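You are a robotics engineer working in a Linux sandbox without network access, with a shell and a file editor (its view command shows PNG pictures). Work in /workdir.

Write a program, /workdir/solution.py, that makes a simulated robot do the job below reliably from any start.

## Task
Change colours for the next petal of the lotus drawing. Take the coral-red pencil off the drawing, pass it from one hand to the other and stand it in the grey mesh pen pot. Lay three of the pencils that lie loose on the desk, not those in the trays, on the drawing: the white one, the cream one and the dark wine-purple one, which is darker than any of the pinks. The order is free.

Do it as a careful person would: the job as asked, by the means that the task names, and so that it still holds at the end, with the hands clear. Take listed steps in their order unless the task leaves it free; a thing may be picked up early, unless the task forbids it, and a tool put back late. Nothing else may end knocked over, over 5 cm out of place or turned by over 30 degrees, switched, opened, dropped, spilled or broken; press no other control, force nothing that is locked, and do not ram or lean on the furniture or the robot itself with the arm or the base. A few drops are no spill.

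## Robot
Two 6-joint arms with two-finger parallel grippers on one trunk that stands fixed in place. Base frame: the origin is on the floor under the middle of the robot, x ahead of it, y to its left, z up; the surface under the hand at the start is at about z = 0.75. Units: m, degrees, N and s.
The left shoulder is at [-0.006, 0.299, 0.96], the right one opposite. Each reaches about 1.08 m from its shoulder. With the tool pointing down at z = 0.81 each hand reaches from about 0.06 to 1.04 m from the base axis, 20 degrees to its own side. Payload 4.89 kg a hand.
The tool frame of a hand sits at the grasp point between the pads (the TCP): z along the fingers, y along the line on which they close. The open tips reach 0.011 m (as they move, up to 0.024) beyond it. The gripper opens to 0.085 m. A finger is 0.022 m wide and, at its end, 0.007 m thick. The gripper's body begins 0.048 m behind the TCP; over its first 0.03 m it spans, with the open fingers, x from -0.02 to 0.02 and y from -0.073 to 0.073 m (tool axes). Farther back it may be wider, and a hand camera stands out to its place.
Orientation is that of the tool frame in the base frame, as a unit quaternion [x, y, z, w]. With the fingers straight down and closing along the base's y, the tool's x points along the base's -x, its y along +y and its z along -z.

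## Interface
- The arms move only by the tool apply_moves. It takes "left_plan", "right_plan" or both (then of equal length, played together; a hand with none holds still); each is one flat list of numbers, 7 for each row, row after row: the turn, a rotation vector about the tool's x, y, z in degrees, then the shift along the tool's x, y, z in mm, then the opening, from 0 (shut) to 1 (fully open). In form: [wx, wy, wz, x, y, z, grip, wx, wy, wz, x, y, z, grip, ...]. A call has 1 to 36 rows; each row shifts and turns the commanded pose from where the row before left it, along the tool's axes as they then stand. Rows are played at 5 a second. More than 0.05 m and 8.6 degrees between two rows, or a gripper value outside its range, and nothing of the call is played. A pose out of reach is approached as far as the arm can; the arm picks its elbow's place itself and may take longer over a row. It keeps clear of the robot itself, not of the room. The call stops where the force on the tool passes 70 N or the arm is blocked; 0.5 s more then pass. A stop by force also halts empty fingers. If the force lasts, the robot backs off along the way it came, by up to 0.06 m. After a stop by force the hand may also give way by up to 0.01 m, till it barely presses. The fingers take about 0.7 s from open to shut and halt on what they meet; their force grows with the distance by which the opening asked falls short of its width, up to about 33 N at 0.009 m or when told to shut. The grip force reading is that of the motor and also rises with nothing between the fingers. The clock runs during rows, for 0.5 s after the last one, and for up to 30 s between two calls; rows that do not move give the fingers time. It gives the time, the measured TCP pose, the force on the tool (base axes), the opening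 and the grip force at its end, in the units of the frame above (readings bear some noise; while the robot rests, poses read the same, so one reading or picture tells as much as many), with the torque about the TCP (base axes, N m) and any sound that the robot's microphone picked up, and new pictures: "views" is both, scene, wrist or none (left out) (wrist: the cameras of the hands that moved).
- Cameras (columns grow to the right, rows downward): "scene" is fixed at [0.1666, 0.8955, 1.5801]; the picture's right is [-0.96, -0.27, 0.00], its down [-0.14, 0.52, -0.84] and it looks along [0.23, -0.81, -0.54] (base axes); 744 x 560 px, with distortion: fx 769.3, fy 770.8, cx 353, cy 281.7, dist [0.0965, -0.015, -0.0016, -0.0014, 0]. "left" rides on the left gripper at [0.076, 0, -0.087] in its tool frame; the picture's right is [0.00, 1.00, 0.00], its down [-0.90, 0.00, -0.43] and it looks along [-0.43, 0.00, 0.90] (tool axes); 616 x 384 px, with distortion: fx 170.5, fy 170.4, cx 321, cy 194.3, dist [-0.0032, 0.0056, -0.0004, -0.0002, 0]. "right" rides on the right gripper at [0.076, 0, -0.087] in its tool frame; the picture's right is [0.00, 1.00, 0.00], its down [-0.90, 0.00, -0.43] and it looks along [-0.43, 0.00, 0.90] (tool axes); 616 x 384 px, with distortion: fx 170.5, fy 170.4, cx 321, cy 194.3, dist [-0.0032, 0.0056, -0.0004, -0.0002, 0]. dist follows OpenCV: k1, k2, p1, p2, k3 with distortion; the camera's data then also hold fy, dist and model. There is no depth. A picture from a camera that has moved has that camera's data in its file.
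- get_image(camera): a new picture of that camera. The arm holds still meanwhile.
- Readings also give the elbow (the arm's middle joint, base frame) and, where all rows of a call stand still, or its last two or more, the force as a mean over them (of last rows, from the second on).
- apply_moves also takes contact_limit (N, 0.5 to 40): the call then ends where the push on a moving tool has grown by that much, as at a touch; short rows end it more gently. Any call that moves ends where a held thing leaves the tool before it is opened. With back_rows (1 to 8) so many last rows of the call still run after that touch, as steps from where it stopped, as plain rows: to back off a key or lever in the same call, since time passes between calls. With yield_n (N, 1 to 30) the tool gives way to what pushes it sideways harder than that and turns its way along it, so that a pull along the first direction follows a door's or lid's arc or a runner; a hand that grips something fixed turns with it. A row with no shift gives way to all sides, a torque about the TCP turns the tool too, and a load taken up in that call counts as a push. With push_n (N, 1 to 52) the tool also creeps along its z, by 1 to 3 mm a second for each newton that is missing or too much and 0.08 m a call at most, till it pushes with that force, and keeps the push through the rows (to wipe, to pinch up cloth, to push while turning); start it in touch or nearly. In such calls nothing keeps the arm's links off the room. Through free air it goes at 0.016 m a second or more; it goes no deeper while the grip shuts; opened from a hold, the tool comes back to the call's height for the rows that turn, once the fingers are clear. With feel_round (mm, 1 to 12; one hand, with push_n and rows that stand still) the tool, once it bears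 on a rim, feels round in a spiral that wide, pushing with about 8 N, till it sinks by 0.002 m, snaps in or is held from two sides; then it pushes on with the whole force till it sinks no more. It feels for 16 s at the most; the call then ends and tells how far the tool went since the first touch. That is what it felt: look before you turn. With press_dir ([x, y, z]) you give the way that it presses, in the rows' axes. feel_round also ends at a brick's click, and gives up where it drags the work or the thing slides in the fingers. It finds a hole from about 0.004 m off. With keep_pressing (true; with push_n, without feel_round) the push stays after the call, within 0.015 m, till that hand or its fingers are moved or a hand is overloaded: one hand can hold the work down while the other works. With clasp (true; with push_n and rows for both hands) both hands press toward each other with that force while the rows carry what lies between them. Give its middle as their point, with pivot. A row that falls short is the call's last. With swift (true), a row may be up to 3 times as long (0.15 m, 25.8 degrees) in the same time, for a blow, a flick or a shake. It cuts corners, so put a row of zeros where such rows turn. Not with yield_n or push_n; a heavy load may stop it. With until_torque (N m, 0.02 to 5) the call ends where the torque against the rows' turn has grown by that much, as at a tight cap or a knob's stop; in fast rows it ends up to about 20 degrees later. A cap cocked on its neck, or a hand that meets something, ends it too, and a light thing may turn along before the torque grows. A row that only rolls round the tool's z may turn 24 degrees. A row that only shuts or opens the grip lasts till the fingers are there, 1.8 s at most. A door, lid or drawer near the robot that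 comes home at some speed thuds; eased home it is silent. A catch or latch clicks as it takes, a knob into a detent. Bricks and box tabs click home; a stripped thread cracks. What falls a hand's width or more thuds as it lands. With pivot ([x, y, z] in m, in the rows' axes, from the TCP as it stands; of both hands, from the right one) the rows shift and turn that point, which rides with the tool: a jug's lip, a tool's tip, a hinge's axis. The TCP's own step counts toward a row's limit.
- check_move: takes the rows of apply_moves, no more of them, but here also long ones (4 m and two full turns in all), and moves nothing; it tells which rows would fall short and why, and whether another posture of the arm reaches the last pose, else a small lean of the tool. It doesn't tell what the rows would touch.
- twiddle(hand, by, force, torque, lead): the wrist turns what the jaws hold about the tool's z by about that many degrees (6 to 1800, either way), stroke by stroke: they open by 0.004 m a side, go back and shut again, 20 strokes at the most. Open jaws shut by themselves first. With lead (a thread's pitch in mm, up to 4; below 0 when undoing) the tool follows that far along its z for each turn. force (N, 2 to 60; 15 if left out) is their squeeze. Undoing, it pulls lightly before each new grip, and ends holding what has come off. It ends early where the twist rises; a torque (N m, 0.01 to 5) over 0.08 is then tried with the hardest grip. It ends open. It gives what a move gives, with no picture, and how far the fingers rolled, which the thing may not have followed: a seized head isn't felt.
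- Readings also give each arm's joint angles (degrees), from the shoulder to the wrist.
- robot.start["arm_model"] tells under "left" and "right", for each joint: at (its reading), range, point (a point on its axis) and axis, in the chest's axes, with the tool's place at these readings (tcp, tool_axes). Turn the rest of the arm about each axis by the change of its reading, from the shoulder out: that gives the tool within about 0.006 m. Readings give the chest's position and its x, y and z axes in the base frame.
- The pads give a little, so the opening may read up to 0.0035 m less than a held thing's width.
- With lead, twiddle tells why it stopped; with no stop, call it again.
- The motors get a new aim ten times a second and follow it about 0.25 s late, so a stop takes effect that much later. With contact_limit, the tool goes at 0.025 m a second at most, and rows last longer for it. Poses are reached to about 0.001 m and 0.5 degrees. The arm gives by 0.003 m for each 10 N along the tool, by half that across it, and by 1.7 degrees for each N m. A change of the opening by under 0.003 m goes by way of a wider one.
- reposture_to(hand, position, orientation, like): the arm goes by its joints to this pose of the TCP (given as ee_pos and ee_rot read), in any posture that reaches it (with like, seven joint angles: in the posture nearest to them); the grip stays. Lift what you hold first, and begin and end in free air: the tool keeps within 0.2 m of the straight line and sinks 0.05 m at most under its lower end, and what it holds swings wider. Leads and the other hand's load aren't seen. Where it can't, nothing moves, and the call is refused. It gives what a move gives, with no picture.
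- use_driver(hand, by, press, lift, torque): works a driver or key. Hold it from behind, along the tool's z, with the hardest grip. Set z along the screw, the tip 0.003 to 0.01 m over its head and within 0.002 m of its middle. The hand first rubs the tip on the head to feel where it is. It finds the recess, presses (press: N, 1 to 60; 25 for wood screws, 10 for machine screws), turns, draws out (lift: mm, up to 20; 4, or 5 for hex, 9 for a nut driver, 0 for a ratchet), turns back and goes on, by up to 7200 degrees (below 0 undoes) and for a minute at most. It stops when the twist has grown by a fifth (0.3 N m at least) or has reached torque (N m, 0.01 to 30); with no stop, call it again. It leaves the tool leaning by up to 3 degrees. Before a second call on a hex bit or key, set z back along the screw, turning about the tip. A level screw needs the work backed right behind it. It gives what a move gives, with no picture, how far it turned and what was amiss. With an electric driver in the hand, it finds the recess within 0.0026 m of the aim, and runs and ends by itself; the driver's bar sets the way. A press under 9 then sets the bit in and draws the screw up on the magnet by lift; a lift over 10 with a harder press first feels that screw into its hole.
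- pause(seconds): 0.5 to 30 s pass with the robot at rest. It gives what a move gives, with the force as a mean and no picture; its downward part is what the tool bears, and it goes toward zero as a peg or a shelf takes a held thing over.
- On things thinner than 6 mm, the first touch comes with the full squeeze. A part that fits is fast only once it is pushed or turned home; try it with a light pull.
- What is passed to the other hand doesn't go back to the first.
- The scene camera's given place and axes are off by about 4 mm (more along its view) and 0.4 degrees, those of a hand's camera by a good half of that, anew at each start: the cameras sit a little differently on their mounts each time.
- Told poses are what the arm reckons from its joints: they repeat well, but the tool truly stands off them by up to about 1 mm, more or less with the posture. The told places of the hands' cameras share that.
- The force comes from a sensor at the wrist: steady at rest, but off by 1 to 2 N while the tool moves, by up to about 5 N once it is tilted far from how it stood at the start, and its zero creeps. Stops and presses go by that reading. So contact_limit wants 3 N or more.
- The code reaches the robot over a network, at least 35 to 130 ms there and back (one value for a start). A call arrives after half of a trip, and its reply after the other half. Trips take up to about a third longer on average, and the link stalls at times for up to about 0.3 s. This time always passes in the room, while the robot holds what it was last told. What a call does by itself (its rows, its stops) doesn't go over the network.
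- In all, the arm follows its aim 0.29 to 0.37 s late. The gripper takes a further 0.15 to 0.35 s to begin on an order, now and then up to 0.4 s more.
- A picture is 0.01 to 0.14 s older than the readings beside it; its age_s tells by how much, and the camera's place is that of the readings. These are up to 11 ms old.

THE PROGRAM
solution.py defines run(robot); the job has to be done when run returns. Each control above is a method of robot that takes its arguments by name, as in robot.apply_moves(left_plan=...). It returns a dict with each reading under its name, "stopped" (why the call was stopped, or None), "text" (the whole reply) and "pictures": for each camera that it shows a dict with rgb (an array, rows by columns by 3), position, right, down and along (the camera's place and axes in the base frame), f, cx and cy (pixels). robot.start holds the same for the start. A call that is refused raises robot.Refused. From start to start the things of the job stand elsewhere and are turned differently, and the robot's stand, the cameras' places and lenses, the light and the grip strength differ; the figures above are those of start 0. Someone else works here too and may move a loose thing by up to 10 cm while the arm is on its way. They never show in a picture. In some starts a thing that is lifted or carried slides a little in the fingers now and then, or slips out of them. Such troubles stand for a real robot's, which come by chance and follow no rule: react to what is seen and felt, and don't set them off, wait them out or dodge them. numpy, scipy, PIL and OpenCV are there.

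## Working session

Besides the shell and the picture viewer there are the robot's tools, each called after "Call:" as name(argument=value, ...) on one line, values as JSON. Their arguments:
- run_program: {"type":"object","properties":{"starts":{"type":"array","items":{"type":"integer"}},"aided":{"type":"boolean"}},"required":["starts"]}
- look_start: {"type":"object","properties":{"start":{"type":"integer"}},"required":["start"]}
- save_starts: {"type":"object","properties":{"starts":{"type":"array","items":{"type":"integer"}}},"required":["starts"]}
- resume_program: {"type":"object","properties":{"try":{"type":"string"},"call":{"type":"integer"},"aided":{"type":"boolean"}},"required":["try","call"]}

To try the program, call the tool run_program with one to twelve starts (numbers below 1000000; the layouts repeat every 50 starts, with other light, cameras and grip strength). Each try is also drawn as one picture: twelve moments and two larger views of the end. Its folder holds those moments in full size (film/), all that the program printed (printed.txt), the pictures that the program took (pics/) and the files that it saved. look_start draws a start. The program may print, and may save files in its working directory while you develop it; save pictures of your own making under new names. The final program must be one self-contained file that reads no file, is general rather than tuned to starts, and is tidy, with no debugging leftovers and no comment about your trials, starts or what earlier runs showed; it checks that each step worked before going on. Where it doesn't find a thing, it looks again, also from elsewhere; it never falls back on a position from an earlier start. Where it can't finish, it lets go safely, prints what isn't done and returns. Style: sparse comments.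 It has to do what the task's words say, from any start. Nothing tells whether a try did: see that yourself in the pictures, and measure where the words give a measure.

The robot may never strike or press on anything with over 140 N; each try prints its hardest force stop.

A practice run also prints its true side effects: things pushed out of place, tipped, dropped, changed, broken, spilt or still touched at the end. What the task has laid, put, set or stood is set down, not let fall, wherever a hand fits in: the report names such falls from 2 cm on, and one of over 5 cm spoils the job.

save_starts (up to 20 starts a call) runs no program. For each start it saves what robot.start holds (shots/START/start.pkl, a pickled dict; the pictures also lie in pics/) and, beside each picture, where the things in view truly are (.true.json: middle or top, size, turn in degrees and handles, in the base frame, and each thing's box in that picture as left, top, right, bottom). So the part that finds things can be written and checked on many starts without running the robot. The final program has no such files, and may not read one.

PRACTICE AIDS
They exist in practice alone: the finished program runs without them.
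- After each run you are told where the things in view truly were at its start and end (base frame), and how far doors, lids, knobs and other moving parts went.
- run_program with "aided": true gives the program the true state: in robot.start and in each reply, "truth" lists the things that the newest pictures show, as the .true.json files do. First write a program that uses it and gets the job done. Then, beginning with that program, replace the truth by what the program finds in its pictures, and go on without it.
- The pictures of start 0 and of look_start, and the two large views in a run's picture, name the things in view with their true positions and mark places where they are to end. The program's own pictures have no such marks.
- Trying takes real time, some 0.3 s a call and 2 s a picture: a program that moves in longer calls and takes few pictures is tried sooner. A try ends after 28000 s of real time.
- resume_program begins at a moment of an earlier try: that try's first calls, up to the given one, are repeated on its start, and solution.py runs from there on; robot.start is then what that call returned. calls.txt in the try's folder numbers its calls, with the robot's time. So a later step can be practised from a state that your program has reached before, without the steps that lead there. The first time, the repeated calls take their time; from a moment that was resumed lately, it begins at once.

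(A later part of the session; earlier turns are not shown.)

```bash
cd /workdir && ls runs/007_start2; cat runs/007_start2/printed.txt; cat runs/007_start2/log.txt | cut -c 1-190
```

```text
calls.txt
film
film.png
log.txt
pics
printed.txt
solution.py
PIC 1 left 3.8 0.0851 [0.4133 0.2818 1.0003]
pot [0.3791 0.2933 0.756 ] 0.68
pot [0.3791 0.2933 0.756 ] 0.68
pot [0.3791 0.2933 0.756 ] 0.68
PIC 2 right 10.7 0.0851 [ 0.8696 -0.1214  1.0311]
pot [ 0.8652 -0.3707  0.756 ] 0.33
sheet Sheet(middle=array([ 0.847, -0.12 ,  0.772]), axis=array([0.9848, 0.1736, 0.    ]), score=0.7412341476118333)
PIC 3 right 13.1 0.0851 [ 0.7661 -0.1302  0.9934]
pot [ 0.8514 -0.3645  0.756 ] 0.34
PIC 4 right 15.8 0.0851 [ 0.6163 -0.1297  0.9928]
pot [ 0.7306 -0.156   0.756 ] 0.17
PIC 5 right 18.1 0.0851 [ 0.4661 -0.1308  0.9932]
pot [ 0.7481 -0.2287  0.756 ] 0.22
  map red [ 1.045 -0.342  0.754] -66° L177 w12.0 c[163  31  35] h0.03 l4.43 a0.58 s0.78 W
  map red [ 0.95  -0.282  0.754] 25° L112 w6.5 c[133  33  36] h0.03 l3.61 a0.47 s0.77 W
  map red [ 0.828 -0.212  0.776] 76° L165 w8.5 c[207  67  76] h0.07 l4.62 a0.28 s0.88 W
  map red [ 0.844 -0.513  0.754] -177° L202 w6.5 c[145  37  39] h0.02 l3.24 a0.50 s0.76 W
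  map red [ 0.824 -0.323  0.754] -176° L182 w9.5 c[153  33  36] h0.03 l3.41 a0.56 s0.70 part
  map red [ 0.903 -0.408  0.754] 93° L166 w12.0 c[118  14  17] h0.03 l2.64 a0.60 s0.57 W
  map red [ 0.607 -0.118  0.754] 89° L165 w5.0 c[184  53  73] h0.15 l3.66 a0.95 s0.85 W
  map pale [ 0.47  -0.323  0.754] -109° L166 w6.0 c[217 213 209] h-0.85 l3.80 a1.00 s0.91 W
  map pale [0.347 0.037 0.754] -85° L168 w5.5 c[235 226 201] h-2.96 l4.11 a1.00 s0.91 W
  map wine [ 0.336 -0.161  0.754] 67° L169 w6.5 c[132  32  70] h0.38 l2.30 a1.00 s0.77 W
PIC 6 right 21.8 0.0851 [ 0.8826 -0.1968  0.9085]
pot [ 0.8521 -0.3606  0.756 ] 0.33
  near red [ 0.828 -0.214  0.776] 76° L165 w7.5 c[187  43  53] h0.07 l6.31 a0.23 s0.86 W True
  near red [ 0.892 -0.252  0.754] -0° L130 w5.0 c[151  61  80] h0.21 l5.12 a0.56 s0.91 W False
  near red [ 0.832 -0.322  0.754] -177° L196 w10.0 c[113  22  25] h0.03 l3.82 a0.64 s0.82 part False
  near red [ 0.95  -0.281  0.754] 24° L123 w6.5 c[117  25  28] h0.03 l3.95 a0.57 s0.79 W False
  near red [ 0.942 -0.414  0.754] -87° L186 w12.5 c[140  24  27] h0.03 l4.72 a0.41 s0.69 W False
PIC 7 right 24.7 0.0224 [ 0.8292 -0.2142  0.8362]
aim red [ 0.826 -0.216  0.776] 76° L165 w7.5 c[224  70  81] h0.07 l4.40 a0.26 s0.84 W [ 0.8284 -0.2137  0.7964] 0.022
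stop 28.4 stopped in row 10 (right hand): the force on the tool changed by as much as was asked; the commanded pose now lies on the row's li 0.0851 0.0224
touch [-0.0001  0.0006  0.0012]
PIC 8 right 39.1 0.0076 [ 0.5001 -0.1647  0.8758]
PIC 9 left 39.1 0.0452 [ 0.4998 -0.0302  0.9799]
offer [ 0.086 -0.086] 0.7143774032592773 -0.0036363636363636377 -1.0
detour left 4 -0.002 [ 0.4997 -0.1011  0.912 ] [0.3791 0.3789 1.0124]
PIC 10 left 57.7 0.0076 [0.3799 0.379  1.0104]
pot [0.3818 0.2898 0.756 ] 0.68
entry [[ 0.0052  0.      0.1564]
 [-0.0005  0.     -0.0155]] [ 0.0019 -0.0036  0.002 ] [0.     0.3746 0.9272]
stop 66.3 stopped in row 11 (left hand): the force on the tool changed by as much as was asked; the commanded pose now lies on the row's lin 0.0076 0.0296
stood 0.0003120094743167001
PIC 11 left 74.1 0.0851 [0.3765 0.2927 1.0075]
pot [0.3808 0.2908 0.756 ] 0.7
pot [0.3808 0.2908 0.756 ] 0.7
pot [0.3808 0.2908 0.756 ] 0.7
PIC 12 left 76.4 0.0851 [0.3745 0.2884 1.0059]
pot [0.3832 0.2879 0.756 ] 0.7
standing [0.3818 0.3043 0.8302] [-0.0501  0.5729  0.8181] 1.0
PIC 13 right 81.7 0.0851 [ 0.525  -0.3103  0.8865]
pot [ 0.6568 -0.5846  0.756 ] 0.05
  near pale [ 0.47  -0.326  0.754] -109° L170 w7.5 c[253 253 251] h-1.97 l3.16 a1.00 s0.88 W True
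  near wine [ 0.347 -0.142  0.754] 70° L120 w11.0 c[159  36  81] h0.37 l1.99 a0.95 s0.70 part False
PIC 14 right 84.5 0.022 [ 0.4693 -0.3262  0.8148]
aim pale [ 0.467 -0.328  0.754] -109° L168 w7.0 c[254 254 251] h-3.05 l3.36 a1.00 s0.89 W [ 0.4695 -0.3255  0.7744] 0.022
stop 88.4 stopped in row 11 (right hand): the force on the tool changed by as much as was asked; the commanded pose now lies on the row's li 0.0851 0.022
touch [-0.      0.0001 -0.0001]
PIC 15 right 96.0 0.0076 [ 0.817  -0.1234  0.8148]
over [ 0.8175 -0.1252  0.7964] Sheet(middle=array([ 0.847, -0.12 ,  0.772]), axis=array([0.9877, 0.1564, 0.    ]), score=0.5796086301671789)
stop 99.0 stopped in row 11 (right hand): the force on the tool changed by as much as was asked; the commanded pose now lies on the row's li 0.0851 0.0076
down 0.0013999999999999568 0.0076
PIC 16 right 103.0 0.0217 [ 0.8173 -0.1251  0.8574]
laid pale [ 0.821 -0.122  0.776] -168° L154 w5.5 c[167 156 152] h-0.35 l4.12 a0.00 s0.73 W
PIC 17 right 106.7 0.0851 [0.3772 0.0856 0.8884]
pot [0.2001 0.4058 0.756 ] 0.13
  near pale [0.344 0.038 0.754] -85° L164 w6.0 c[229 215 186] h-2.14 l3.83 a1.00 s0.91 W True
PIC 18 right 108.8 0.0217 [0.3441 0.0366 0.8141]
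aim pale [0.343 0.035 0.754] -85° L165 w6.5 c[249 241 214] h-3.07 l3.38 a1.00 s0.89 W [0.3442 0.0378 0.7744] 0.022
stop 112.8 stopped in row 12 (right hand): the force on the tool changed by as much as was asked; the commanded pose now lies on the row's li 0.0851 0.0217
touch [ 0.0004  0.0009 -0.0001]
PIC 19 right 121.4 0.0076 [ 0.8246 -0.1629  0.8167]
over [ 0.8244 -0.1646  0.7964] Sheet(middle=array([ 0.847, -0.12 ,  0.772]), axis=array([0.9848, 0.1736, 0.    ]), score=0.5991505032557224)
stop 124.6 stopped in row 12 (right hand): the force on the tool changed by as much as was asked; the commanded pose now lies on the row's li 0.0851 0.0076
down 0.0011999999999999789 0.0076
PIC 20 right 128.5 0.0217 [ 0.8243 -0.1652  0.8575]
laid pale [ 0.817 -0.163  0.776] 11° L158 w6.5 c[139 128 109] h-1.69 l3.98 a0.00 s0.78 W
PIC 21 right 132.0 0.0851 [ 0.3769 -0.1222  0.8884]
pot [ 0.72   -0.2398  0.756 ] 0.12
  near wine [ 0.333 -0.161  0.754] 67° L166 w5.0 c[175  58 101] h0.37 l2.44 a1.00 s0.78 W True
PIC 22 right 134.5 0.0224 [ 0.3331 -0.1613  0.8148]
aim wine [ 0.332 -0.163  0.754] 67° L166 w4.0 c[171  60 101] h0.37 l2.55 a1.00 s0.80 W [ 0.3334 -0.1611  0.7744] 0.022
stop 138.4 stopped in row 11 (right hand): the force on the tool changed by as much as was asked; the commanded pose now lies on the row's li 0.0851 0.0224
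touch [-0.0001  0.     -0.0003]
PIC 23 right 146.8 0.0076 [ 0.8114 -0.0878  0.816 ]
over [ 0.8105 -0.0858  0.7964] Sheet(middle=array([ 0.847, -0.12 ,  0.772]), axis=array([0.9903, 0.1392, 0.    ]), score=0.5434889735605494)
stop 149.7 stopped in row 11 (right hand): the force on the tool changed by as much as was asked; the commanded pose now lies on the row's li 0.0851 0.0076
down 0.0012999999999999678 0.0076
PIC 24 right 153.7 0.0217 [ 0.811  -0.0862  0.8575]
laid wine [ 0.809 -0.085  0.776] 10° L168 w7.5 c[103  25  54] h0.37 l2.41 a0.00 s0.92 W
PIC 25 right 155.5 0.0851 [ 0.8376 -0.1224  1.0327]
pot [ 0.8607 -0.3723  0.756 ] 0.35
sheet Sheet(middle=array([ 0.847, -0.12 ,  0.772]), axis=array([0.9848, 0.1736, 0.    ]), score=0.950135817202466)
PIC 26 right 157.7 0.0217 [ 0.8172 -0.1252  0.8574]
laid pale [ 0.817 -0.123  0.776] -169° L162 w5.0 c[155 145 142] h-0.25 l4.05 a0.00 s0.71 W
PIC 27 right 158.9 0.0217 [ 0.8238 -0.1646  0.8574]
laid pale [ 0.819 -0.164  0.776] 11° L160 w6.5 c[150 137 117] h-1.52 l3.75 a0.00 s0.79 W
PIC 28 right 160.2 0.0217 [ 0.811  -0.0856  0.8564]
laid wine [ 0.809 -0.084  0.776] 10° L168 w7.5 c[109  27  56] h0.36 l2.48 a0.01 s0.91 W
```

View /workdir/runs/007_start2/film.png

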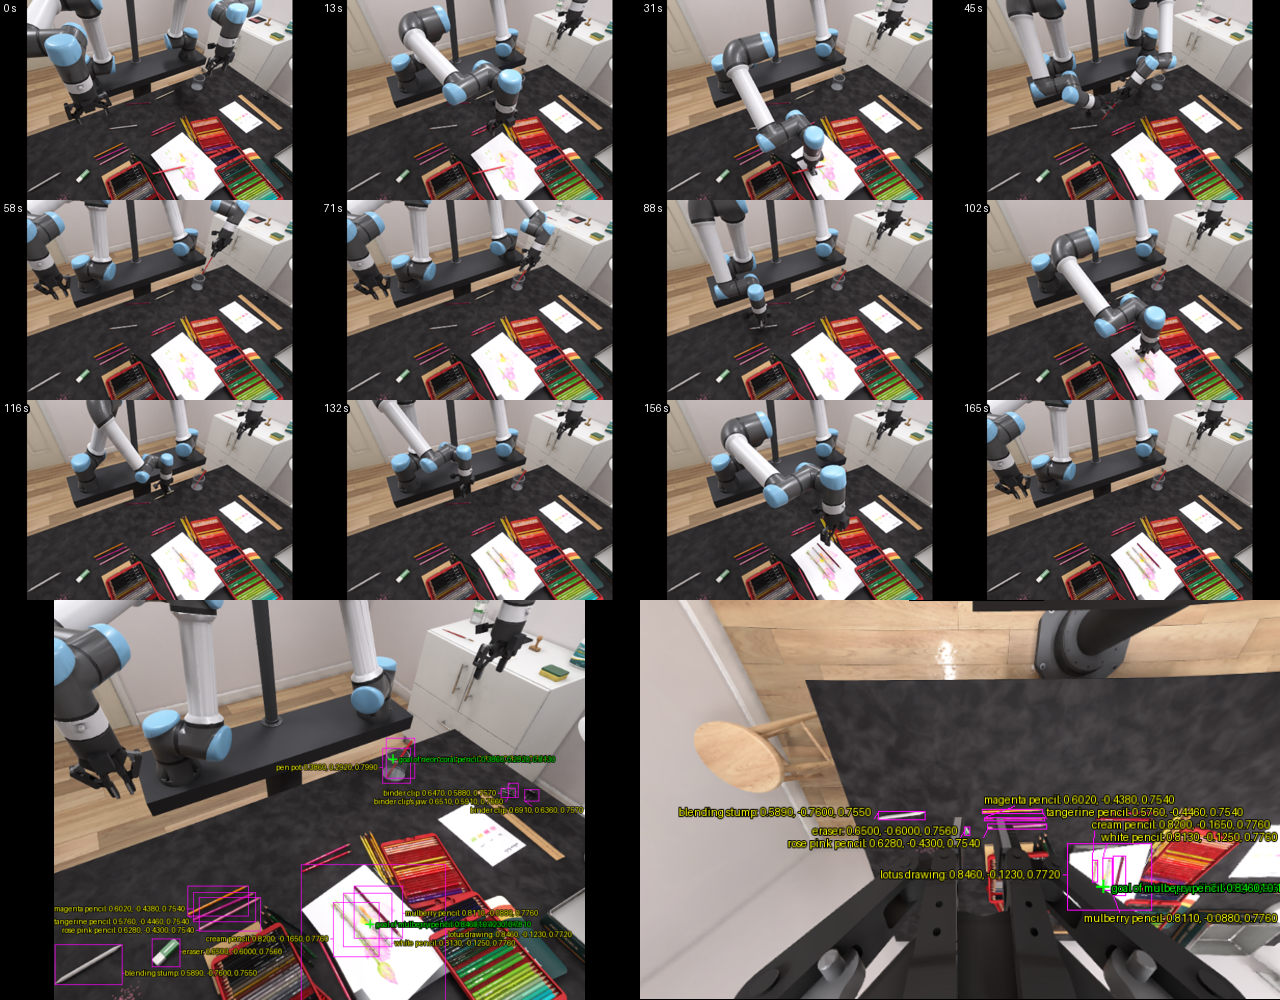

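Call:
run_program(starts=[0,1,3,5,6,8,10,13,14,17,21,24])

```text
start 0: the program ran to its end; ended at 531 s after 365 calls; force stops 0; side effects: none; picture: runs/008_start0/film.png
truly, at the start (base frame, m): neon coral pencil middle [0.829, -0.215, 0.776], turned -104.0 degrees; pen pot middle [0.462, 0.079, 0.799], turned 179.0 degrees; white pencil middle [0.477, -0.371, 0.754], turned -45.0 degrees; lotus drawing middle [0.846, -0.122, 0.772], its own corners [[0.676, -0.034, 0.772], [0.716, -0.262, 0.772], [1.016, -0.209, 0.772], [0.976, 0.018, 0.772]], 100% lying open; cream pencil middle [0.545, -0.121, 0.754], turned -96.0 degrees; mulberry pencil middle [0.336, -0.133, 0.754], turned -73.0 degrees; rose pink pencil middle [0.628, -0.43, 0.754], turned -87.0 degrees; magenta pencil middle [0.602, -0.438, 0.754], turned -91.0 degrees; tangerine pencil middle [0.576, -0.446, 0.754], turned -88.0 degrees; jet black pencil middle [0.739, -0.416, 0.768], turned 93.0 degrees; peat pencil middle [0.747, -0.415, 0.768], turned 93.0 degrees; iron grey pencil middle [0.755, -0.415, 0.768], turned 93.0 degrees; soot pencil middle [0.763, -0.414, 0.768], turned 93.0 degrees; swatch book cover middle [0.743, -0.444, 0.76], turned to -0.0 degrees (shut 0.0, open 185.0); onyx pencil middle [0.771, -0.413, 0.768], turned 93.0 degrees; charcoal pencil middle [0.779, -0.414, 0.768], turned 93.0 degrees
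truly, at the end (base frame, m): neon coral pencil middle [0.463, 0.094, 0.826], turned -90.0 degrees; pen pot middle [0.462, 0.078, 0.799], turned 179.0 degrees; white pencil middle [0.818, -0.136, 0.776], turned 12.0 degrees; lotus drawing middle [0.847, -0.125, 0.772], its own corners [[0.675, -0.041, 0.772], [0.719, -0.268, 0.772], [1.018, -0.21, 0.772], [0.974, 0.017, 0.772]], 100% lying open; cream pencil middle [0.825, -0.168, 0.776], turned -168.0 degrees; mulberry pencil middle [0.809, -0.093, 0.776], turned -169.0 degrees; tangerine pencil middle [0.576, -0.446, 0.754], turned -88.0 degrees; magenta pencil middle [0.602, -0.438, 0.754], turned -91.0 degrees; binder clip's jaw middle [0.651, 0.591, 0.766], turned to -0.0 degrees (shut 0.0, open 40.0); eraser middle [0.65, -0.6, 0.756], turned -65.0 degrees; binder clip middle [0.646, 0.588, 0.757], turned -60.0 degrees; rose pink pencil middle [0.628, -0.43, 0.754], turned -87.0 degrees; binder clip's jaw middle [0.69, 0.641, 0.766], turned to -0.0 degrees (shut 0.0, open 40.0); blending stump middle [0.589, -0.76, 0.755], turned -82.0 degrees
truly, parts that move: swatch book cover turns from 0 (shut) to 185 (open) degrees: -0 at the start, -0 to -0 on the way, -0 at the end; sketchbook cover turns from 0 (shut) to 185 (open) degrees: -0 at the start, -0 to -0 on the way, -0 at the end; binder clip's jaw turns from 0 (shut) to 40 (open) degrees: -0 at the start, -0 to -0 on the way, -0 at the end; binder clip's jaw turns from 0 (shut) to 40 (open) degrees: -0 at the start, -0 to -0 on the way, -0 at the end; binder clip's jaw turns from 0 (shut) to 40 (open) degrees: -0 at the start, -0 to -0 on the way, -0 at the end
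Trying again: the drawing is not to be found.
Trying again: the drawing is not to be found.
Trying again: the drawing is not to be found.
Trying again: the drawing is not to be found.
Trying again: the drawing is not to be found.
Trying again: the drawing is not to be found.
Trying again: the drawing is not to be found.
Trying again: the drawing is not to be found.
Trying again: the drawing is not to be found.

start 1: the program ran to its end; ended at 198 s after 118 calls; force stops 0; side effects: none; picture: runs/008_start1/film.png
truly, at the start (base frame, m): neon coral pencil middle [0.829, -0.215, 0.776], turned -104.0 degrees; pen pot middle [0.356, 0.22, 0.799], turned 148.0 degrees; white pencil middle [0.316, -0.284, 0.754], turned 66.0 degrees; lotus drawing middle [0.846, -0.122, 0.772], its own corners [[0.676, -0.034, 0.772], [0.716, -0.262, 0.772], [1.016, -0.21, 0.772], [0.976, 0.018, 0.772]], 100% lying open; cream pencil middle [0.404, 0.081, 0.754], turned -133.0 degrees; mulberry pencil middle [0.41, -0.258, 0.754], turned 87.0 degrees; pumpkin pencil middle [0.667, 0.14, 0.757], turned -104.0 degrees; blush pencil middle [0.675, 0.139, 0.757], turned -104.0 degrees; peach pencil middle [0.683, 0.136, 0.757], turned -104.0 degrees; salmon pencil middle [0.691, 0.134, 0.757], turned -104.0 degrees; magenta pencil middle [0.602, -0.438, 0.754], turned -91.0 degrees; tangerine pencil middle [0.576, -0.446, 0.754], turned -88.0 degrees; amber pencil middle [0.656, 0.04, 0.754], turned -12.0 degrees; rose pink pencil middle [0.628, -0.43, 0.754], turned -87.0 degrees; burnt umber pencil middle [0.652, 0.024, 0.754], turned -12.0 degrees; yellow ochre pencil middle [0.677, 0.027, 0.754], turned -12.0 degrees
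truly, at the end (base frame, m): neon coral pencil middle [0.366, 0.232, 0.826], turned -117.0 degrees; pen pot middle [0.356, 0.219, 0.799], turned 148.0 degrees; white pencil middle [0.82, -0.129, 0.776], turned 10.0 degrees; lotus drawing middle [0.846, -0.122, 0.772], its own corners [[0.676, -0.034, 0.772], [0.716, -0.262, 0.772], [1.016, -0.21, 0.772], [0.977, 0.018, 0.772]], 100% lying open; cream pencil middle [0.826, -0.17, 0.776], turned -170.0 degrees; mulberry pencil middle [0.811, -0.09, 0.776], turned 10.0 degrees; tangerine pencil middle [0.576, -0.446, 0.754], turned -88.0 degrees; magenta pencil middle [0.602, -0.438, 0.754], turned -91.0 degrees; binder clip's jaw middle [0.651, 0.591, 0.766], turned to -0.0 degrees (shut 0.0, open 40.0); binder clip middle [0.647, 0.588, 0.757], turned -60.0 degrees; eraser middle [0.65, -0.6, 0.756], turned -65.0 degrees; rose pink pencil middle [0.628, -0.43, 0.754], turned -87.0 degrees; blending stump middle [0.589, -0.76, 0.755], turned -82.0 degrees; binder clip middle [0.691, 0.636, 0.757], turned 10.0 degrees
truly, parts that move: binder clip's jaw turns from 0 (shut) to 40 (open) degrees: -0 at the start, -0 to -0 on the way, -0 at the end; binder clip's jaw turns from 0 (shut) to 40 (open) degrees: -0 at the start, -0 to -0 on the way, -0 at the end; sketchbook cover turns from 0 (shut) to 185 (open) degrees: -0 at the start, -0 to -0 on the way, -0 at the end; binder clip's jaw turns from 0 (shut) to 40 (open) degrees: -0 at the start, -0 to -0 on the way, -0 at the end
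Trying again: the pencil slipped out of the right hand.

start 3: the program ran to its end; ended at 226 s after 134 calls; force stops 0; side effects: none; picture: runs/008_start3/film.png
truly, at the start (base frame, m): neon coral pencil middle [0.879, -0.215, 0.776], turned -104.0 degrees; pen pot middle [0.579, 0.237, 0.799], turned -4.0 degrees; white pencil middle [0.501, -0.24, 0.754], turned 63.0 degrees; lotus drawing middle [0.896, -0.122, 0.772], its own corners [[0.726, -0.034, 0.772], [0.766, -0.262, 0.772], [1.066, -0.21, 0.772], [1.026, 0.018, 0.772]], 100% lying open; cream pencil middle [0.385, 0.216, 0.754], turned 12.0 degrees; mulberry pencil middle [0.433, -0.109, 0.754], turned 161.0 degrees; tangerine pencil middle [0.626, -0.446, 0.754], turned -88.0 degrees; magenta pencil middle [0.652, -0.438, 0.754], turned -91.0 degrees; pumpkin pencil middle [0.717, 0.14, 0.757], turned -104.0 degrees; blush pencil middle [0.725, 0.139, 0.757], turned -104.0 degrees; rose pink pencil middle [0.678, -0.43, 0.754], turned -87.0 degrees; peach pencil middle [0.733, 0.136, 0.757], turned -104.0 degrees; salmon pencil middle [0.741, 0.134, 0.757], turned -104.0 degrees; amber pencil middle [0.706, 0.04, 0.754], turned -12.0 degrees; burnt umber pencil middle [0.702, 0.024, 0.754], turned -12.0 degrees; jet black pencil middle [0.789, -0.416, 0.768], turned 93.0 degrees
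truly, at the end (base frame, m): neon coral pencil middle [0.581, 0.252, 0.826], turned -92.0 degrees; pen pot middle [0.579, 0.236, 0.799], turned -4.0 degrees; white pencil middle [0.866, -0.13, 0.776], turned 10.0 degrees; lotus drawing middle [0.896, -0.121, 0.772], its own corners [[0.727, -0.033, 0.772], [0.766, -0.261, 0.772], [1.066, -0.209, 0.772], [1.027, 0.018, 0.772]], 100% lying open; cream pencil middle [0.867, -0.169, 0.776], turned 10.0 degrees; mulberry pencil middle [0.863, -0.088, 0.776], turned -170.0 degrees; tangerine pencil middle [0.626, -0.446, 0.754], turned -88.0 degrees; magenta pencil middle [0.652, -0.438, 0.754], turned -91.0 degrees; binder clip's jaw middle [0.701, 0.591, 0.766], turned to -0.0 degrees (shut 0.0, open 40.0); rose pink pencil middle [0.678, -0.43, 0.754], turned -87.0 degrees; eraser middle [0.7, -0.6, 0.756], turned -65.0 degrees; binder clip middle [0.697, 0.588, 0.757], turned -60.0 degrees
truly, parts that move: binder clip's jaw turns from 0 (shut) to 40 (open) degrees: -0 at the start, -0 to -0 on the way, -0 at the end; sketchbook cover turns from 0 (shut) to 185 (open) degrees: -0 at the start, -0 to -0 on the way, -0 at the end; swatch book cover turns from 0 (shut) to 185 (open) degrees: -0 at the start, -0 to -0 on the way, -0 at the end; binder clip's jaw turns from 0 (shut) to 40 (open) degrees: -0 at the start, -0 to -0 on the way, -0 at the end; binder clip's jaw turns from 0 (shut) to 40 (open) degrees: -0 at the start, -0 to -0 on the way, -0 at the end

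start 5: the program ran to its end; ended at 192 s after 124 calls; force stops 0; side effects: none; picture: runs/008_start5/film.png
truly, at the start (base frame, m): neon coral pencil middle [0.829, -0.165, 0.776], turned -104.0 degrees; pen pot middle [0.494, 0.238, 0.799], turned 72.0 degrees; white pencil middle [0.349, -0.269, 0.754], turned 91.0 degrees; lotus drawing middle [0.846, -0.072, 0.772], its own corners [[0.676, 0.016, 0.772], [0.716, -0.212, 0.772], [1.016, -0.159, 0.772], [0.976, 0.068, 0.772]], 100% lying open; cream pencil middle [0.45, 0.126, 0.754], turned -167.0 degrees; mulberry pencil middle [0.34, -0.002, 0.754], turned 170.0 degrees; carmine pencil middle [0.607, -0.07, 0.754], turned -92.0 degrees; fuchsia pencil middle [0.586, -0.056, 0.754], turned -89.0 degrees; spruce pencil middle [0.726, -0.254, 0.754], turned 28.0 degrees; magenta pencil middle [0.602, -0.388, 0.754], turned -91.0 degrees; tangerine pencil middle [0.576, -0.396, 0.754], turned -88.0 degrees; rose pink pencil middle [0.628, -0.38, 0.754], turned -87.0 degrees; olive green pencil middle [0.742, -0.278, 0.754], turned 21.0 degrees; leaf green pencil middle [0.753, -0.263, 0.754], turned 21.0 degrees; jet black pencil middle [0.739, -0.366, 0.768], turned 93.0 degrees; forest green pencil middle [0.768, -0.279, 0.754], turned 23.0 degrees
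truly, at the end (base frame, m): neon coral pencil middle [0.49, 0.252, 0.826], turned -83.0 degrees; pen pot middle [0.494, 0.236, 0.799], turned 72.0 degrees; white pencil middle [0.819, -0.077, 0.776], turned 10.0 degrees; lotus drawing middle [0.847, -0.077, 0.772], its own corners [[0.676, 0.008, 0.772], [0.718, -0.219, 0.772], [1.018, -0.162, 0.772], [0.975, 0.065, 0.772]], 100% lying open; cream pencil middle [0.825, -0.116, 0.776], turned -170.0 degrees; mulberry pencil middle [0.812, -0.038, 0.776], turned -170.0 degrees; tangerine pencil middle [0.576, -0.396, 0.754], turned -88.0 degrees; eraser middle [0.65, -0.55, 0.756], turned -65.0 degrees; blending stump middle [0.589, -0.71, 0.755], turned -82.0 degrees; magenta pencil middle [0.602, -0.388, 0.754], turned -91.0 degrees; binder clip middle [0.646, 0.638, 0.757], turned -60.0 degrees; rose pink pencil middle [0.628, -0.38, 0.754], turned -87.0 degrees
truly, parts that move: binder clip's jaw turns from 0 (shut) to 40 (open) degrees: -0 at the start, -0 to -0 on the way, -0 at the end; sketchbook cover turns from 0 (shut) to 185 (open) degrees: -0 at the start, -0 to -0 on the way, -0 at the end
Trying again: the pencil does not show on the drawing.

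start 6: the program ran to its end; ended at 172 s after 100 calls; force stops 0; side effects: none; picture: runs/008_start6/film.png
truly, at the start (base frame, m): neon coral pencil middle [0.829, -0.215, 0.776], turned -104.0 degrees; pen pot middle [0.415, 0.314, 0.799], turned -105.0 degrees; white pencil middle [0.344, -0.076, 0.754], turned 100.0 degrees; lotus drawing middle [0.846, -0.122, 0.772], its own corners [[0.676, -0.034, 0.772], [0.716, -0.262, 0.772], [1.016, -0.21, 0.772], [0.976, 0.018, 0.772]], 100% lying open; cream pencil middle [0.443, 0.091, 0.754], turned -116.0 degrees; mulberry pencil middle [0.467, -0.272, 0.754], turned 149.0 degrees; pumpkin pencil middle [0.667, 0.14, 0.757], turned -104.0 degrees; blush pencil middle [0.675, 0.139, 0.757], turned -104.0 degrees; peach pencil middle [0.683, 0.136, 0.757], turned -104.0 degrees; salmon pencil middle [0.691, 0.134, 0.757], turned -104.0 degrees; jasmine yellow pencil middle [0.738, 0.122, 0.757], turned -104.0 degrees; colour test sheet middle [0.73, 0.37, 0.75], its own corners [[0.62, 0.436, 0.75], [0.63, 0.289, 0.75], [0.84, 0.303, 0.75], [0.83, 0.451, 0.75]], 100% lying open; marigold pencil middle [0.754, 0.12, 0.757], turned -104.0 degrees; tray of warm colour pencils middle [0.758, 0.119, 0.755], turned -104.0 degrees; apricot pencil middle [0.761, 0.117, 0.757], turned -104.0 degrees; coral pencil middle [0.769, 0.115, 0.757], turned -104.0 degrees
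truly, at the end (base frame, m): neon coral pencil middle [0.416, 0.328, 0.827], turned -90.0 degrees; pen pot middle [0.416, 0.312, 0.799], turned -105.0 degrees; white pencil middle [0.831, -0.119, 0.776], turned 1.0 degrees; lotus drawing middle [0.847, -0.116, 0.772], its own corners [[0.679, -0.026, 0.772], [0.714, -0.254, 0.772], [1.016, -0.207, 0.772], [0.98, 0.021, 0.772]], 100% lying open; cream pencil middle [0.824, -0.163, 0.776], turned -172.0 degrees; mulberry pencil middle [0.817, -0.083, 0.776], turned -171.0 degrees; tangerine pencil middle [0.576, -0.446, 0.754], turned -88.0 degrees; magenta pencil middle [0.602, -0.438, 0.754], turned -91.0 degrees; binder clip's jaw middle [0.651, 0.591, 0.766], turned to -0.0 degrees (shut 0.0, open 40.0); eraser middle [0.65, -0.6, 0.756], turned -65.0 degrees; binder clip middle [0.647, 0.588, 0.757], turned -60.0 degrees; rose pink pencil middle [0.628, -0.43, 0.754], turned -87.0 degrees; blending stump middle [0.589, -0.76, 0.755], turned -82.0 degrees; binder clip's jaw middle [0.69, 0.641, 0.766], turned to -0.0 degrees (shut 0.0, open 40.0); binder clip middle [0.691, 0.636, 0.757], turned 10.0 degrees
truly, parts that move: binder clip's jaw turns from 0 (shut) to 40 (open) degrees: -0 at the start, -0 to -0 on the way, -0 at the end; binder clip's jaw turns from 0 (shut) to 40 (open) degrees: -0 at the start, -0 to -0 on the way, -0 at the end; sketchbook cover turns from 0 (shut) to 185 (open) degrees: -0 at the start, -0 to -0 on the way, -0 at the end; binder clip's jaw turns from 0 (shut) to 40 (open) degrees: -0 at the start, -0 to -0 on the way, -0 at the end

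start 8: the program ran to its end; ended at 225 s after 149 calls; force stops 0; side effects: none; picture: runs/008_start8/film.png
truly, at the start (base frame, m): neon coral pencil middle [0.879, -0.165, 0.776], turned -104.0 degrees; pen pot middle [0.514, 0.376, 0.799], turned -175.0 degrees; white pencil middle [0.541, -0.214, 0.754], turned -66.0 degrees; lotus drawing middle [0.896, -0.072, 0.772], its own corners [[0.726, 0.016, 0.772], [0.766, -0.212, 0.772], [1.066, -0.16, 0.772], [1.026, 0.068, 0.772]], 100% lying open; cream pencil middle [0.461, 0.136, 0.754], turned 65.0 degrees; mulberry pencil middle [0.342, -0.161, 0.754], turned -98.0 degrees; rose pink pencil middle [0.678, -0.38, 0.754], turned -87.0 degrees; magenta pencil middle [0.652, -0.388, 0.754], turned -91.0 degrees; jet black pencil middle [0.789, -0.366, 0.768], turned 93.0 degrees; spruce pencil middle [0.776, -0.254, 0.754], turned 28.0 degrees; tangerine pencil middle [0.626, -0.396, 0.754], turned -88.0 degrees; peat pencil middle [0.797, -0.365, 0.768], turned 93.0 degrees; olive green pencil middle [0.792, -0.278, 0.754], turned 21.0 degrees; iron grey pencil middle [0.805, -0.366, 0.768], turned 93.0 degrees; soot pencil middle [0.813, -0.364, 0.768], turned 93.0 degrees; leaf green pencil middle [0.803, -0.263, 0.754], turned 21.0 degrees
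truly, at the end (base frame, m): neon coral pencil middle [0.512, 0.391, 0.826], turned -87.0 degrees; pen pot middle [0.514, 0.375, 0.799], turned -175.0 degrees; white pencil middle [0.868, -0.077, 0.776], turned 9.0 degrees; lotus drawing middle [0.895, -0.068, 0.772], its own corners [[0.726, 0.021, 0.772], [0.764, -0.207, 0.772], [1.065, -0.156, 0.772], [1.026, 0.071, 0.772]], 100% lying open; cream pencil middle [0.865, -0.116, 0.776], turned 9.0 degrees; mulberry pencil middle [0.864, -0.036, 0.776], turned -171.0 degrees; tangerine pencil middle [0.626, -0.396, 0.754], turned -88.0 degrees; blending stump middle [0.639, -0.71, 0.755], turned -82.0 degrees; eraser middle [0.7, -0.55, 0.756], turned -65.0 degrees; magenta pencil middle [0.652, -0.388, 0.754], turned -91.0 degrees; binder clip's jaw middle [0.701, 0.641, 0.766], turned to -0.0 degrees (shut 0.0, open 40.0)
truly, parts that move: binder clip's jaw turns from 0 (shut) to 40 (open) degrees: -0 at the start, -0 to -0 on the way, -0 at the end; sketchbook cover turns from 0 (shut) to 185 (open) degrees: -0 at the start, -0 to -0 on the way, -0 at the end; binder clip's jaw turns from 0 (shut) to 40 (open) degrees: -0 at the start, -0 to -0 on the way, -0 at the end; binder clip's jaw turns from 0 (shut) to 40 (open) degrees: -0 at the start, -0 to -0 on the way, -0 at the end; swatch book cover turns from 0 (shut) to 185 (open) degrees: -0 at the start, -0 to -0 on the way, -0 at the end

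start 10: the program ran to its end; ended at 168 s after 102 calls; force stops 0; side effects: none; picture: runs/008_start10/film.png
truly, at the start (base frame, m): neon coral pencil middle [0.879, -0.215, 0.776], turned -104.0 degrees; pen pot middle [0.586, 0.271, 0.799], turned -52.0 degrees; white pencil middle [0.519, -0.35, 0.754], turned -117.0 degrees; lotus drawing middle [0.896, -0.122, 0.772], its own corners [[0.726, -0.034, 0.772], [0.766, -0.262, 0.772], [1.066, -0.21, 0.772], [1.026, 0.018, 0.772]], 100% lying open; cream pencil middle [0.402, -0.017, 0.754], turned -76.0 degrees; mulberry pencil middle [0.397, -0.3, 0.754], turned -124.0 degrees; tangerine pencil middle [0.626, -0.446, 0.754], turned -88.0 degrees; pumpkin pencil middle [0.717, 0.14, 0.757], turned -104.0 degrees; amber pencil middle [0.706, 0.04, 0.754], turned -12.0 degrees; magenta pencil middle [0.652, -0.438, 0.754], turned -91.0 degrees; burnt umber pencil middle [0.702, 0.024, 0.754], turned -12.0 degrees; blush pencil middle [0.725, 0.139, 0.757], turned -104.0 degrees; peach pencil middle [0.733, 0.136, 0.757], turned -104.0 degrees; lemon yellow pencil middle [0.707, 0.005, 0.754], turned -11.0 degrees; rose pink pencil middle [0.678, -0.43, 0.754], turned -87.0 degrees; sunflower pencil middle [0.713, 0.013, 0.754], turned -11.0 degrees
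truly, at the end (base frame, m): neon coral pencil middle [0.499, 0.226, 0.754], turned -90.0 degrees; pen pot middle [0.586, 0.271, 0.799], turned -52.0 degrees; white pencil middle [0.869, -0.128, 0.776], turned -170.0 degrees; lotus drawing middle [0.896, -0.121, 0.772], its own corners [[0.726, -0.033, 0.772], [0.765, -0.261, 0.772], [1.066, -0.209, 0.772], [1.027, 0.018, 0.772]], 100% lying open; cream pencil middle [0.874, -0.164, 0.776], turned -169.0 degrees; mulberry pencil middle [0.86, -0.085, 0.776], turned -170.0 degrees; tangerine pencil middle [0.626, -0.446, 0.754], turned -88.0 degrees; magenta pencil middle [0.652, -0.438, 0.754], turned -91.0 degrees; rose pink pencil middle [0.678, -0.43, 0.754], turned -87.0 degrees; eraser middle [0.7, -0.6, 0.756], turned -65.0 degrees
truly, parts that move: binder clip's jaw turns from 0 (shut) to 40 (open) degrees: -0 at the start, -0 to -0 on the way, -0 at the end; sketchbook cover turns from 0 (shut) to 185 (open) degrees: -0 at the start, -0 to -0 on the way, -0 at the end; swatch book cover turns from 0 (shut) to 185 (open) degrees: -0 at the start, -0 to -0 on the way, -0 at the end
Trying again: the pot is out of reach.
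Trying again: the pot is out of reach.
Trying again: the pot is out of reach.
Trying again: the pot is out of reach.
Trying again: the pot is out of reach.
Trying again: the pot is out of reach.
Trying again: the pot is out of reach.
Not done: the coral pencil is not standing in the pot.

start 13: the program ran to its end; ended at 178 s after 104 calls; force stops 0; side effects: none; picture: runs/008_start13/film.png
truly, at the start (base frame, m): neon coral pencil middle [0.929, -0.265, 0.776], turned -104.0 degrees; pen pot middle [0.458, 0.381, 0.799], turned -48.0 degrees; white pencil middle [0.577, -0.354, 0.754], turned -94.0 degrees; lotus drawing middle [0.946, -0.172, 0.772], its own corners [[0.776, -0.084, 0.772], [0.816, -0.312, 0.772], [1.116, -0.259, 0.772], [1.076, -0.032, 0.772]], 100% lying open; cream pencil middle [0.595, 0.068, 0.754], turned 19.0 degrees; mulberry pencil middle [0.45, -0.061, 0.754], turned -74.0 degrees; tangerine pencil middle [0.676, -0.496, 0.754], turned -88.0 degrees; magenta pencil middle [0.702, -0.488, 0.754], turned -91.0 degrees; pumpkin pencil middle [0.767, 0.09, 0.757], turned -104.0 degrees; rose pink pencil middle [0.728, -0.48, 0.754], turned -87.0 degrees; blush pencil middle [0.775, 0.089, 0.757], turned -104.0 degrees; peach pencil middle [0.783, 0.086, 0.757], turned -104.0 degrees; carmine pencil middle [0.707, -0.17, 0.754], turned -92.0 degrees; fuchsia pencil middle [0.686, -0.156, 0.754], turned -89.0 degrees; salmon pencil middle [0.791, 0.085, 0.757], turned -104.0 degrees; spruce pencil middle [0.826, -0.354, 0.754], turned 28.0 degrees
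truly, at the end (base frame, m): neon coral pencil middle [0.46, 0.396, 0.826], turned -89.0 degrees; pen pot middle [0.458, 0.38, 0.799], turned -48.0 degrees; white pencil middle [0.922, -0.178, 0.776], turned -170.0 degrees; lotus drawing middle [0.946, -0.171, 0.772], its own corners [[0.776, -0.083, 0.772], [0.815, -0.311, 0.772], [1.116, -0.258, 0.772], [1.076, -0.031, 0.772]], 100% lying open; cream pencil middle [0.924, -0.218, 0.776], turned 10.0 degrees; mulberry pencil middle [0.916, -0.14, 0.776], turned -170.0 degrees; tangerine pencil middle [0.676, -0.496, 0.754], turned -88.0 degrees
truly, parts that move: sketchbook cover turns from 0 (shut) to 185 (open) degrees: -0 at the start, -0 to -0 on the way, -0 at the end

start 14: the program ran to its end; ended at 177 s after 109 calls; force stops 0; side effects: none; picture: runs/008_start14/film.png
truly, at the start (base frame, m): neon coral pencil middle [0.879, -0.215, 0.776], turned -104.0 degrees; pen pot middle [0.487, 0.454, 0.799], turned -3.0 degrees; white pencil middle [0.348, -0.22, 0.754], turned -100.0 degrees; lotus drawing middle [0.896, -0.122, 0.772], its own corners [[0.726, -0.034, 0.772], [0.766, -0.262, 0.772], [1.066, -0.21, 0.772], [1.026, 0.018, 0.772]], 100% lying open; cream pencil middle [0.447, 0.201, 0.754], turned 19.0 degrees; mulberry pencil middle [0.508, -0.125, 0.754], turned -41.0 degrees; pumpkin pencil middle [0.717, 0.14, 0.757], turned -104.0 degrees; blush pencil middle [0.725, 0.139, 0.757], turned -104.0 degrees; peach pencil middle [0.733, 0.136, 0.757], turned -104.0 degrees; salmon pencil middle [0.741, 0.134, 0.757], turned -104.0 degrees; jasmine yellow pencil middle [0.788, 0.122, 0.757], turned -104.0 degrees; amber pencil middle [0.706, 0.04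, 0.754], turned -12.0 degrees; marigold pencil middle [0.804, 0.12, 0.757], turned -104.0 degrees; tray of warm colour pencils middle [0.808, 0.119, 0.755], turned -104.0 degrees; apricot pencil middle [0.811, 0.117, 0.757], turned -104.0 degrees; burnt umber pencil middle [0.702, 0.024, 0.754], turned -12.0 degrees
truly, at the end (base frame, m): neon coral pencil middle [0.489, 0.47, 0.826], turned -91.0 degrees; pen pot middle [0.487, 0.453, 0.799], turned -3.0 degrees; white pencil middle [0.867, -0.121, 0.776], turned -169.0 degrees; lotus drawing middle [0.896, -0.121, 0.772], its own corners [[0.726, -0.034, 0.772], [0.766, -0.261, 0.772], [1.066, -0.209, 0.772], [1.027, 0.019, 0.772]], 100% lying open; cream pencil middle [0.874, -0.165, 0.776], turned 10.0 degrees; mulberry pencil middle [0.858, -0.088, 0.776], turned 10.0 degrees; tangerine pencil middle [0.626, -0.446, 0.754], turned -88.0 degrees; magenta pencil middle [0.652, -0.438, 0.754], turned -91.0 degrees; binder clip middle [0.697, 0.588, 0.757], turned -60.0 degrees; rose pink pencil middle [0.678, -0.43, 0.754], turned -87.0 degrees; eraser middle [0.7, -0.6, 0.756], turned -65.0 degrees
truly, parts that move: binder clip's jaw turns from 0 (shut) to 40 (open) degrees: -0 at the start, -0 to -0 on the way, -0 at the end; binder clip's jaw turns from 0 (shut) to 40 (open) degrees: -0 at the start, -0 to -0 on the way, -0 at the end; binder clip's jaw turns from 0 (shut) to 40 (open) degrees: -0 at the start, -0 to -0 on the way, -0 at the end; sketchbook cover turns from 0 (shut) to 185 (open) degrees: -0 at the start, -0 to -0 on the way, -0 at the end

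start 17: the program ran to its end; ended at 206 s after 130 calls; force stops 0; side effects: none; picture: runs/008_start17/film.png
truly, at the start (base frame, m): neon coral pencil middle [0.929, -0.215, 0.776], turned -104.0 degrees; pen pot middle [0.462, 0.399, 0.799], turned -65.0 degrees; white pencil middle [0.458, -0.374, 0.754], turned 140.0 degrees; lotus drawing middle [0.946, -0.122, 0.772], its own corners [[0.776, -0.034, 0.772], [0.816, -0.262, 0.772], [1.116, -0.21, 0.772], [1.076, 0.018, 0.772]], 100% lying open; cream pencil middle [0.762, -0.123, 0.754], turned -96.0 degrees; mulberry pencil middle [0.446, -0.157, 0.754], turned 47.0 degrees; pumpkin pencil middle [0.767, 0.14, 0.757], turned -104.0 degrees; blush pencil middle [0.775, 0.139, 0.757], turned -104.0 degrees; peach pencil middle [0.783, 0.136, 0.757], turned -104.0 degrees
truly, at the end (base frame, m): neon coral pencil middle [0.465, 0.414, 0.826], turned -93.0 degrees; pen pot middle [0.462, 0.398, 0.799], turned -65.0 degrees; white pencil middle [0.912, -0.129, 0.776], turned -170.0 degrees; lotus drawing middle [0.946, -0.122, 0.772], its own corners [[0.776, -0.034, 0.772], [0.815, -0.261, 0.772], [1.116, -0.21, 0.772], [1.077, 0.018, 0.772]], 100% lying open; cream pencil middle [0.92, -0.17, 0.776], turned -170.0 degrees; mulberry pencil middle [0.896, -0.095, 0.776], turned 10.0 degrees; tangerine pencil middle [0.676, -0.446, 0.754], turned -88.0 degrees
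truly, parts that move: sketchbook cover turns from 0 (shut) to 185 (open) degrees: -0 at the start, -0 to -0 on the way, -0 at the end; swatch book cover turns from 0 (shut) to 185 (open) degrees: -0 at the start, -0 to -0 on the way, -0 at the end
Trying again: the drawing is not to be found.

start 21: the program ran to its end; ended at 227 s after 146 calls; force stops 0; side effects: none; picture: runs/008_start21/film.png
truly, at the start (base frame, m): neon coral pencil middle [0.929, -0.165, 0.776], turned -104.0 degrees; pen pot middle [0.42, 0.395, 0.799], turned -123.0 degrees; white pencil middle [0.57, -0.381, 0.754], turned -110.0 degrees; lotus drawing middle [0.946, -0.072, 0.772], its own corners [[0.776, 0.016, 0.772], [0.816, -0.212, 0.772], [1.116, -0.16, 0.772], [1.076, 0.068, 0.772]], 100% lying open; cream pencil middle [0.485, 0.079, 0.754], turned -128.0 degrees; mulberry pencil middle [0.629, -0.145, 0.754], turned -87.0 degrees; pumpkin pencil middle [0.767, 0.19, 0.757], turned -104.0 degrees; blush pencil middle [0.775, 0.189, 0.757], turned -104.0 degrees; peach pencil middle [0.783, 0.186, 0.757], turned -104.0 degrees; salmon pencil middle [0.791, 0.184, 0.757], turned -104.0 degrees; amber pencil middle [0.756, 0.09, 0.754], turned -12.0 degrees; burnt umber pencil middle [0.752, 0.074, 0.754], turned -12.0 degrees; sunflower pencil middle [0.763, 0.063, 0.754], turned -11.0 degrees; lemon yellow pencil middle [0.757, 0.055, 0.754], turned -11.0 degrees; yellow ochre pencil middle [0.777, 0.077, 0.754], turned -12.0 degrees; jasmine yellow pencil middle [0.838, 0.172, 0.757], turned -104.0 degrees
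truly, at the end (base frame, m): neon coral pencil middle [0.45, -0.182, 0.754], turned -90.0 degrees; pen pot middle [0.42, 0.395, 0.799], turned -123.0 degrees; white pencil middle [0.914, -0.101, 0.776], turned -170.0 degrees; lotus drawing middle [0.946, -0.072, 0.772], its own corners [[0.777, 0.016, 0.772], [0.815, -0.212, 0.772], [1.116, -0.16, 0.772], [1.077, 0.067, 0.772]], 100% lying open; cream pencil middle [0.921, -0.14, 0.776], turned -170.0 degrees; mulberry pencil middle [0.446, 0.12, 0.754], turned -180.0 degrees
truly, parts that move: sketchbook cover turns from 0 (shut) to 185 (open) degrees: -0 at the start, -0 to -0 on the way, -0 at the end; swatch book cover turns from 0 (shut) to 185 (open) degrees: -0 at the start, -0 to -0 on the way, -0 at the end
Trying again: the pot is out of reach.
Trying again: the pot is out of reach.
Trying again: the pot is out of reach.
Trying again: the pot is out of reach.
Trying again: the pot is out of reach.
Trying again: the pot is out of reach.
Trying again: the pot is out of reach.
Trying again: no free place on the drawing is within reach.
Trying again: no free place on the drawing is within reach.
Trying again: no free place on the drawing is within reach.
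Trying again: no free place on the drawing is within reach.
Trying again: no free place on the drawing is within reach.
Trying again: no free place on the drawing is within reach.
Trying again: no free place on the drawing is within reach.
Trying again: no free place on the drawing is within reach.
Trying again: no free place on the drawing is within reach.
Trying again: no free place on the drawing is within reach.
Trying again: no free place on the drawing is within reach.
Trying again: no free place on the drawing is within reach.
Trying again: no free place on the drawing is within reach.
Trying again: no free place on the drawing is within reach.
Not done: the coral pencil is not standing in the pot.
Not done: the wine-purple pencil is not on the drawing.

start 24: the program ran to its end; ended at 200 s after 116 calls; force stops 0; side effects: none; picture: runs/008_start24/film.png
truly, at the start (base frame, m): neon coral pencil middle [0.879, -0.165, 0.776], turned -104.0 degrees; pen pot middle [0.602, 0.193, 0.799], turned -131.0 degrees; white pencil middle [0.569, -0.309, 0.754], turned -109.0 degrees; lotus drawing middle [0.896, -0.072, 0.772], its own corners [[0.726, 0.016, 0.772], [0.766, -0.212, 0.772], [1.066, -0.16, 0.772], [1.026, 0.068, 0.772]], 100% lying open; cream pencil middle [0.708, -0.11, 0.754], turned -89.0 degrees; mulberry pencil middle [0.42, -0.057, 0.754], turned 155.0 degrees; magenta pencil middle [0.652, -0.388, 0.754], turned -91.0 degrees; tangerine pencil middle [0.626, -0.396, 0.754], turned -88.0 degrees; rose pink pencil middle [0.678, -0.38, 0.754], turned -87.0 degrees; pumpkin pencil middle [0.717, 0.19, 0.757], turned -104.0 degrees; amber pencil middle [0.706, 0.09, 0.754], turned -12.0 degrees; burnt umber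 pencil middle [0.702, 0.074, 0.754], turned -12.0 degrees; blush pencil middle [0.725, 0.189, 0.757], turned -104.0 degrees; peach pencil middle [0.733, 0.186, 0.757], turned -104.0 degrees; jet black pencil middle [0.789, -0.366, 0.768], turned 93.0 degrees; lemon yellow pencil middle [0.707, 0.055, 0.754], turned -11.0 degrees
truly, at the end (base frame, m): neon coral pencil middle [0.606, 0.208, 0.826], turned -93.0 degrees; pen pot middle [0.602, 0.192, 0.799], turned -131.0 degrees; white pencil middle [0.862, -0.077, 0.776], turned -175.0 degrees; lotus drawing middle [0.896, -0.07, 0.772], its own corners [[0.726, 0.018, 0.772], [0.764, -0.209, 0.772], [1.065, -0.159, 0.772], [1.027, 0.069, 0.772]], 100% lying open; cream pencil middle [0.871, -0.115, 0.776], turned -170.0 degrees; mulberry pencil middle [0.86, -0.038, 0.776], turned -170.0 degrees; tangerine pencil middle [0.626, -0.396, 0.754], turned -88.0 degrees; blending stump middle [0.639, -0.71, 0.755], turned -82.0 degrees; eraser middle [0.7, -0.55, 0.756], turned -65.0 degrees; magenta pencil middle [0.652, -0.388, 0.754], turned -91.0 degrees
truly, parts that move: binder clip's jaw turns from 0 (shut) to 40 (open) degrees: -0 at the start, -0 to -0 on the way, -0 at the end; sketchbook cover turns from 0 (shut) to 185 (open) degrees: -0 at the start, -0 to -0 on the way, -0 at the end; swatch book cover turns from 0 (shut) to 185 (open) degrees: -0 at the start, -0 to -0 on the way, -0 at the end
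```

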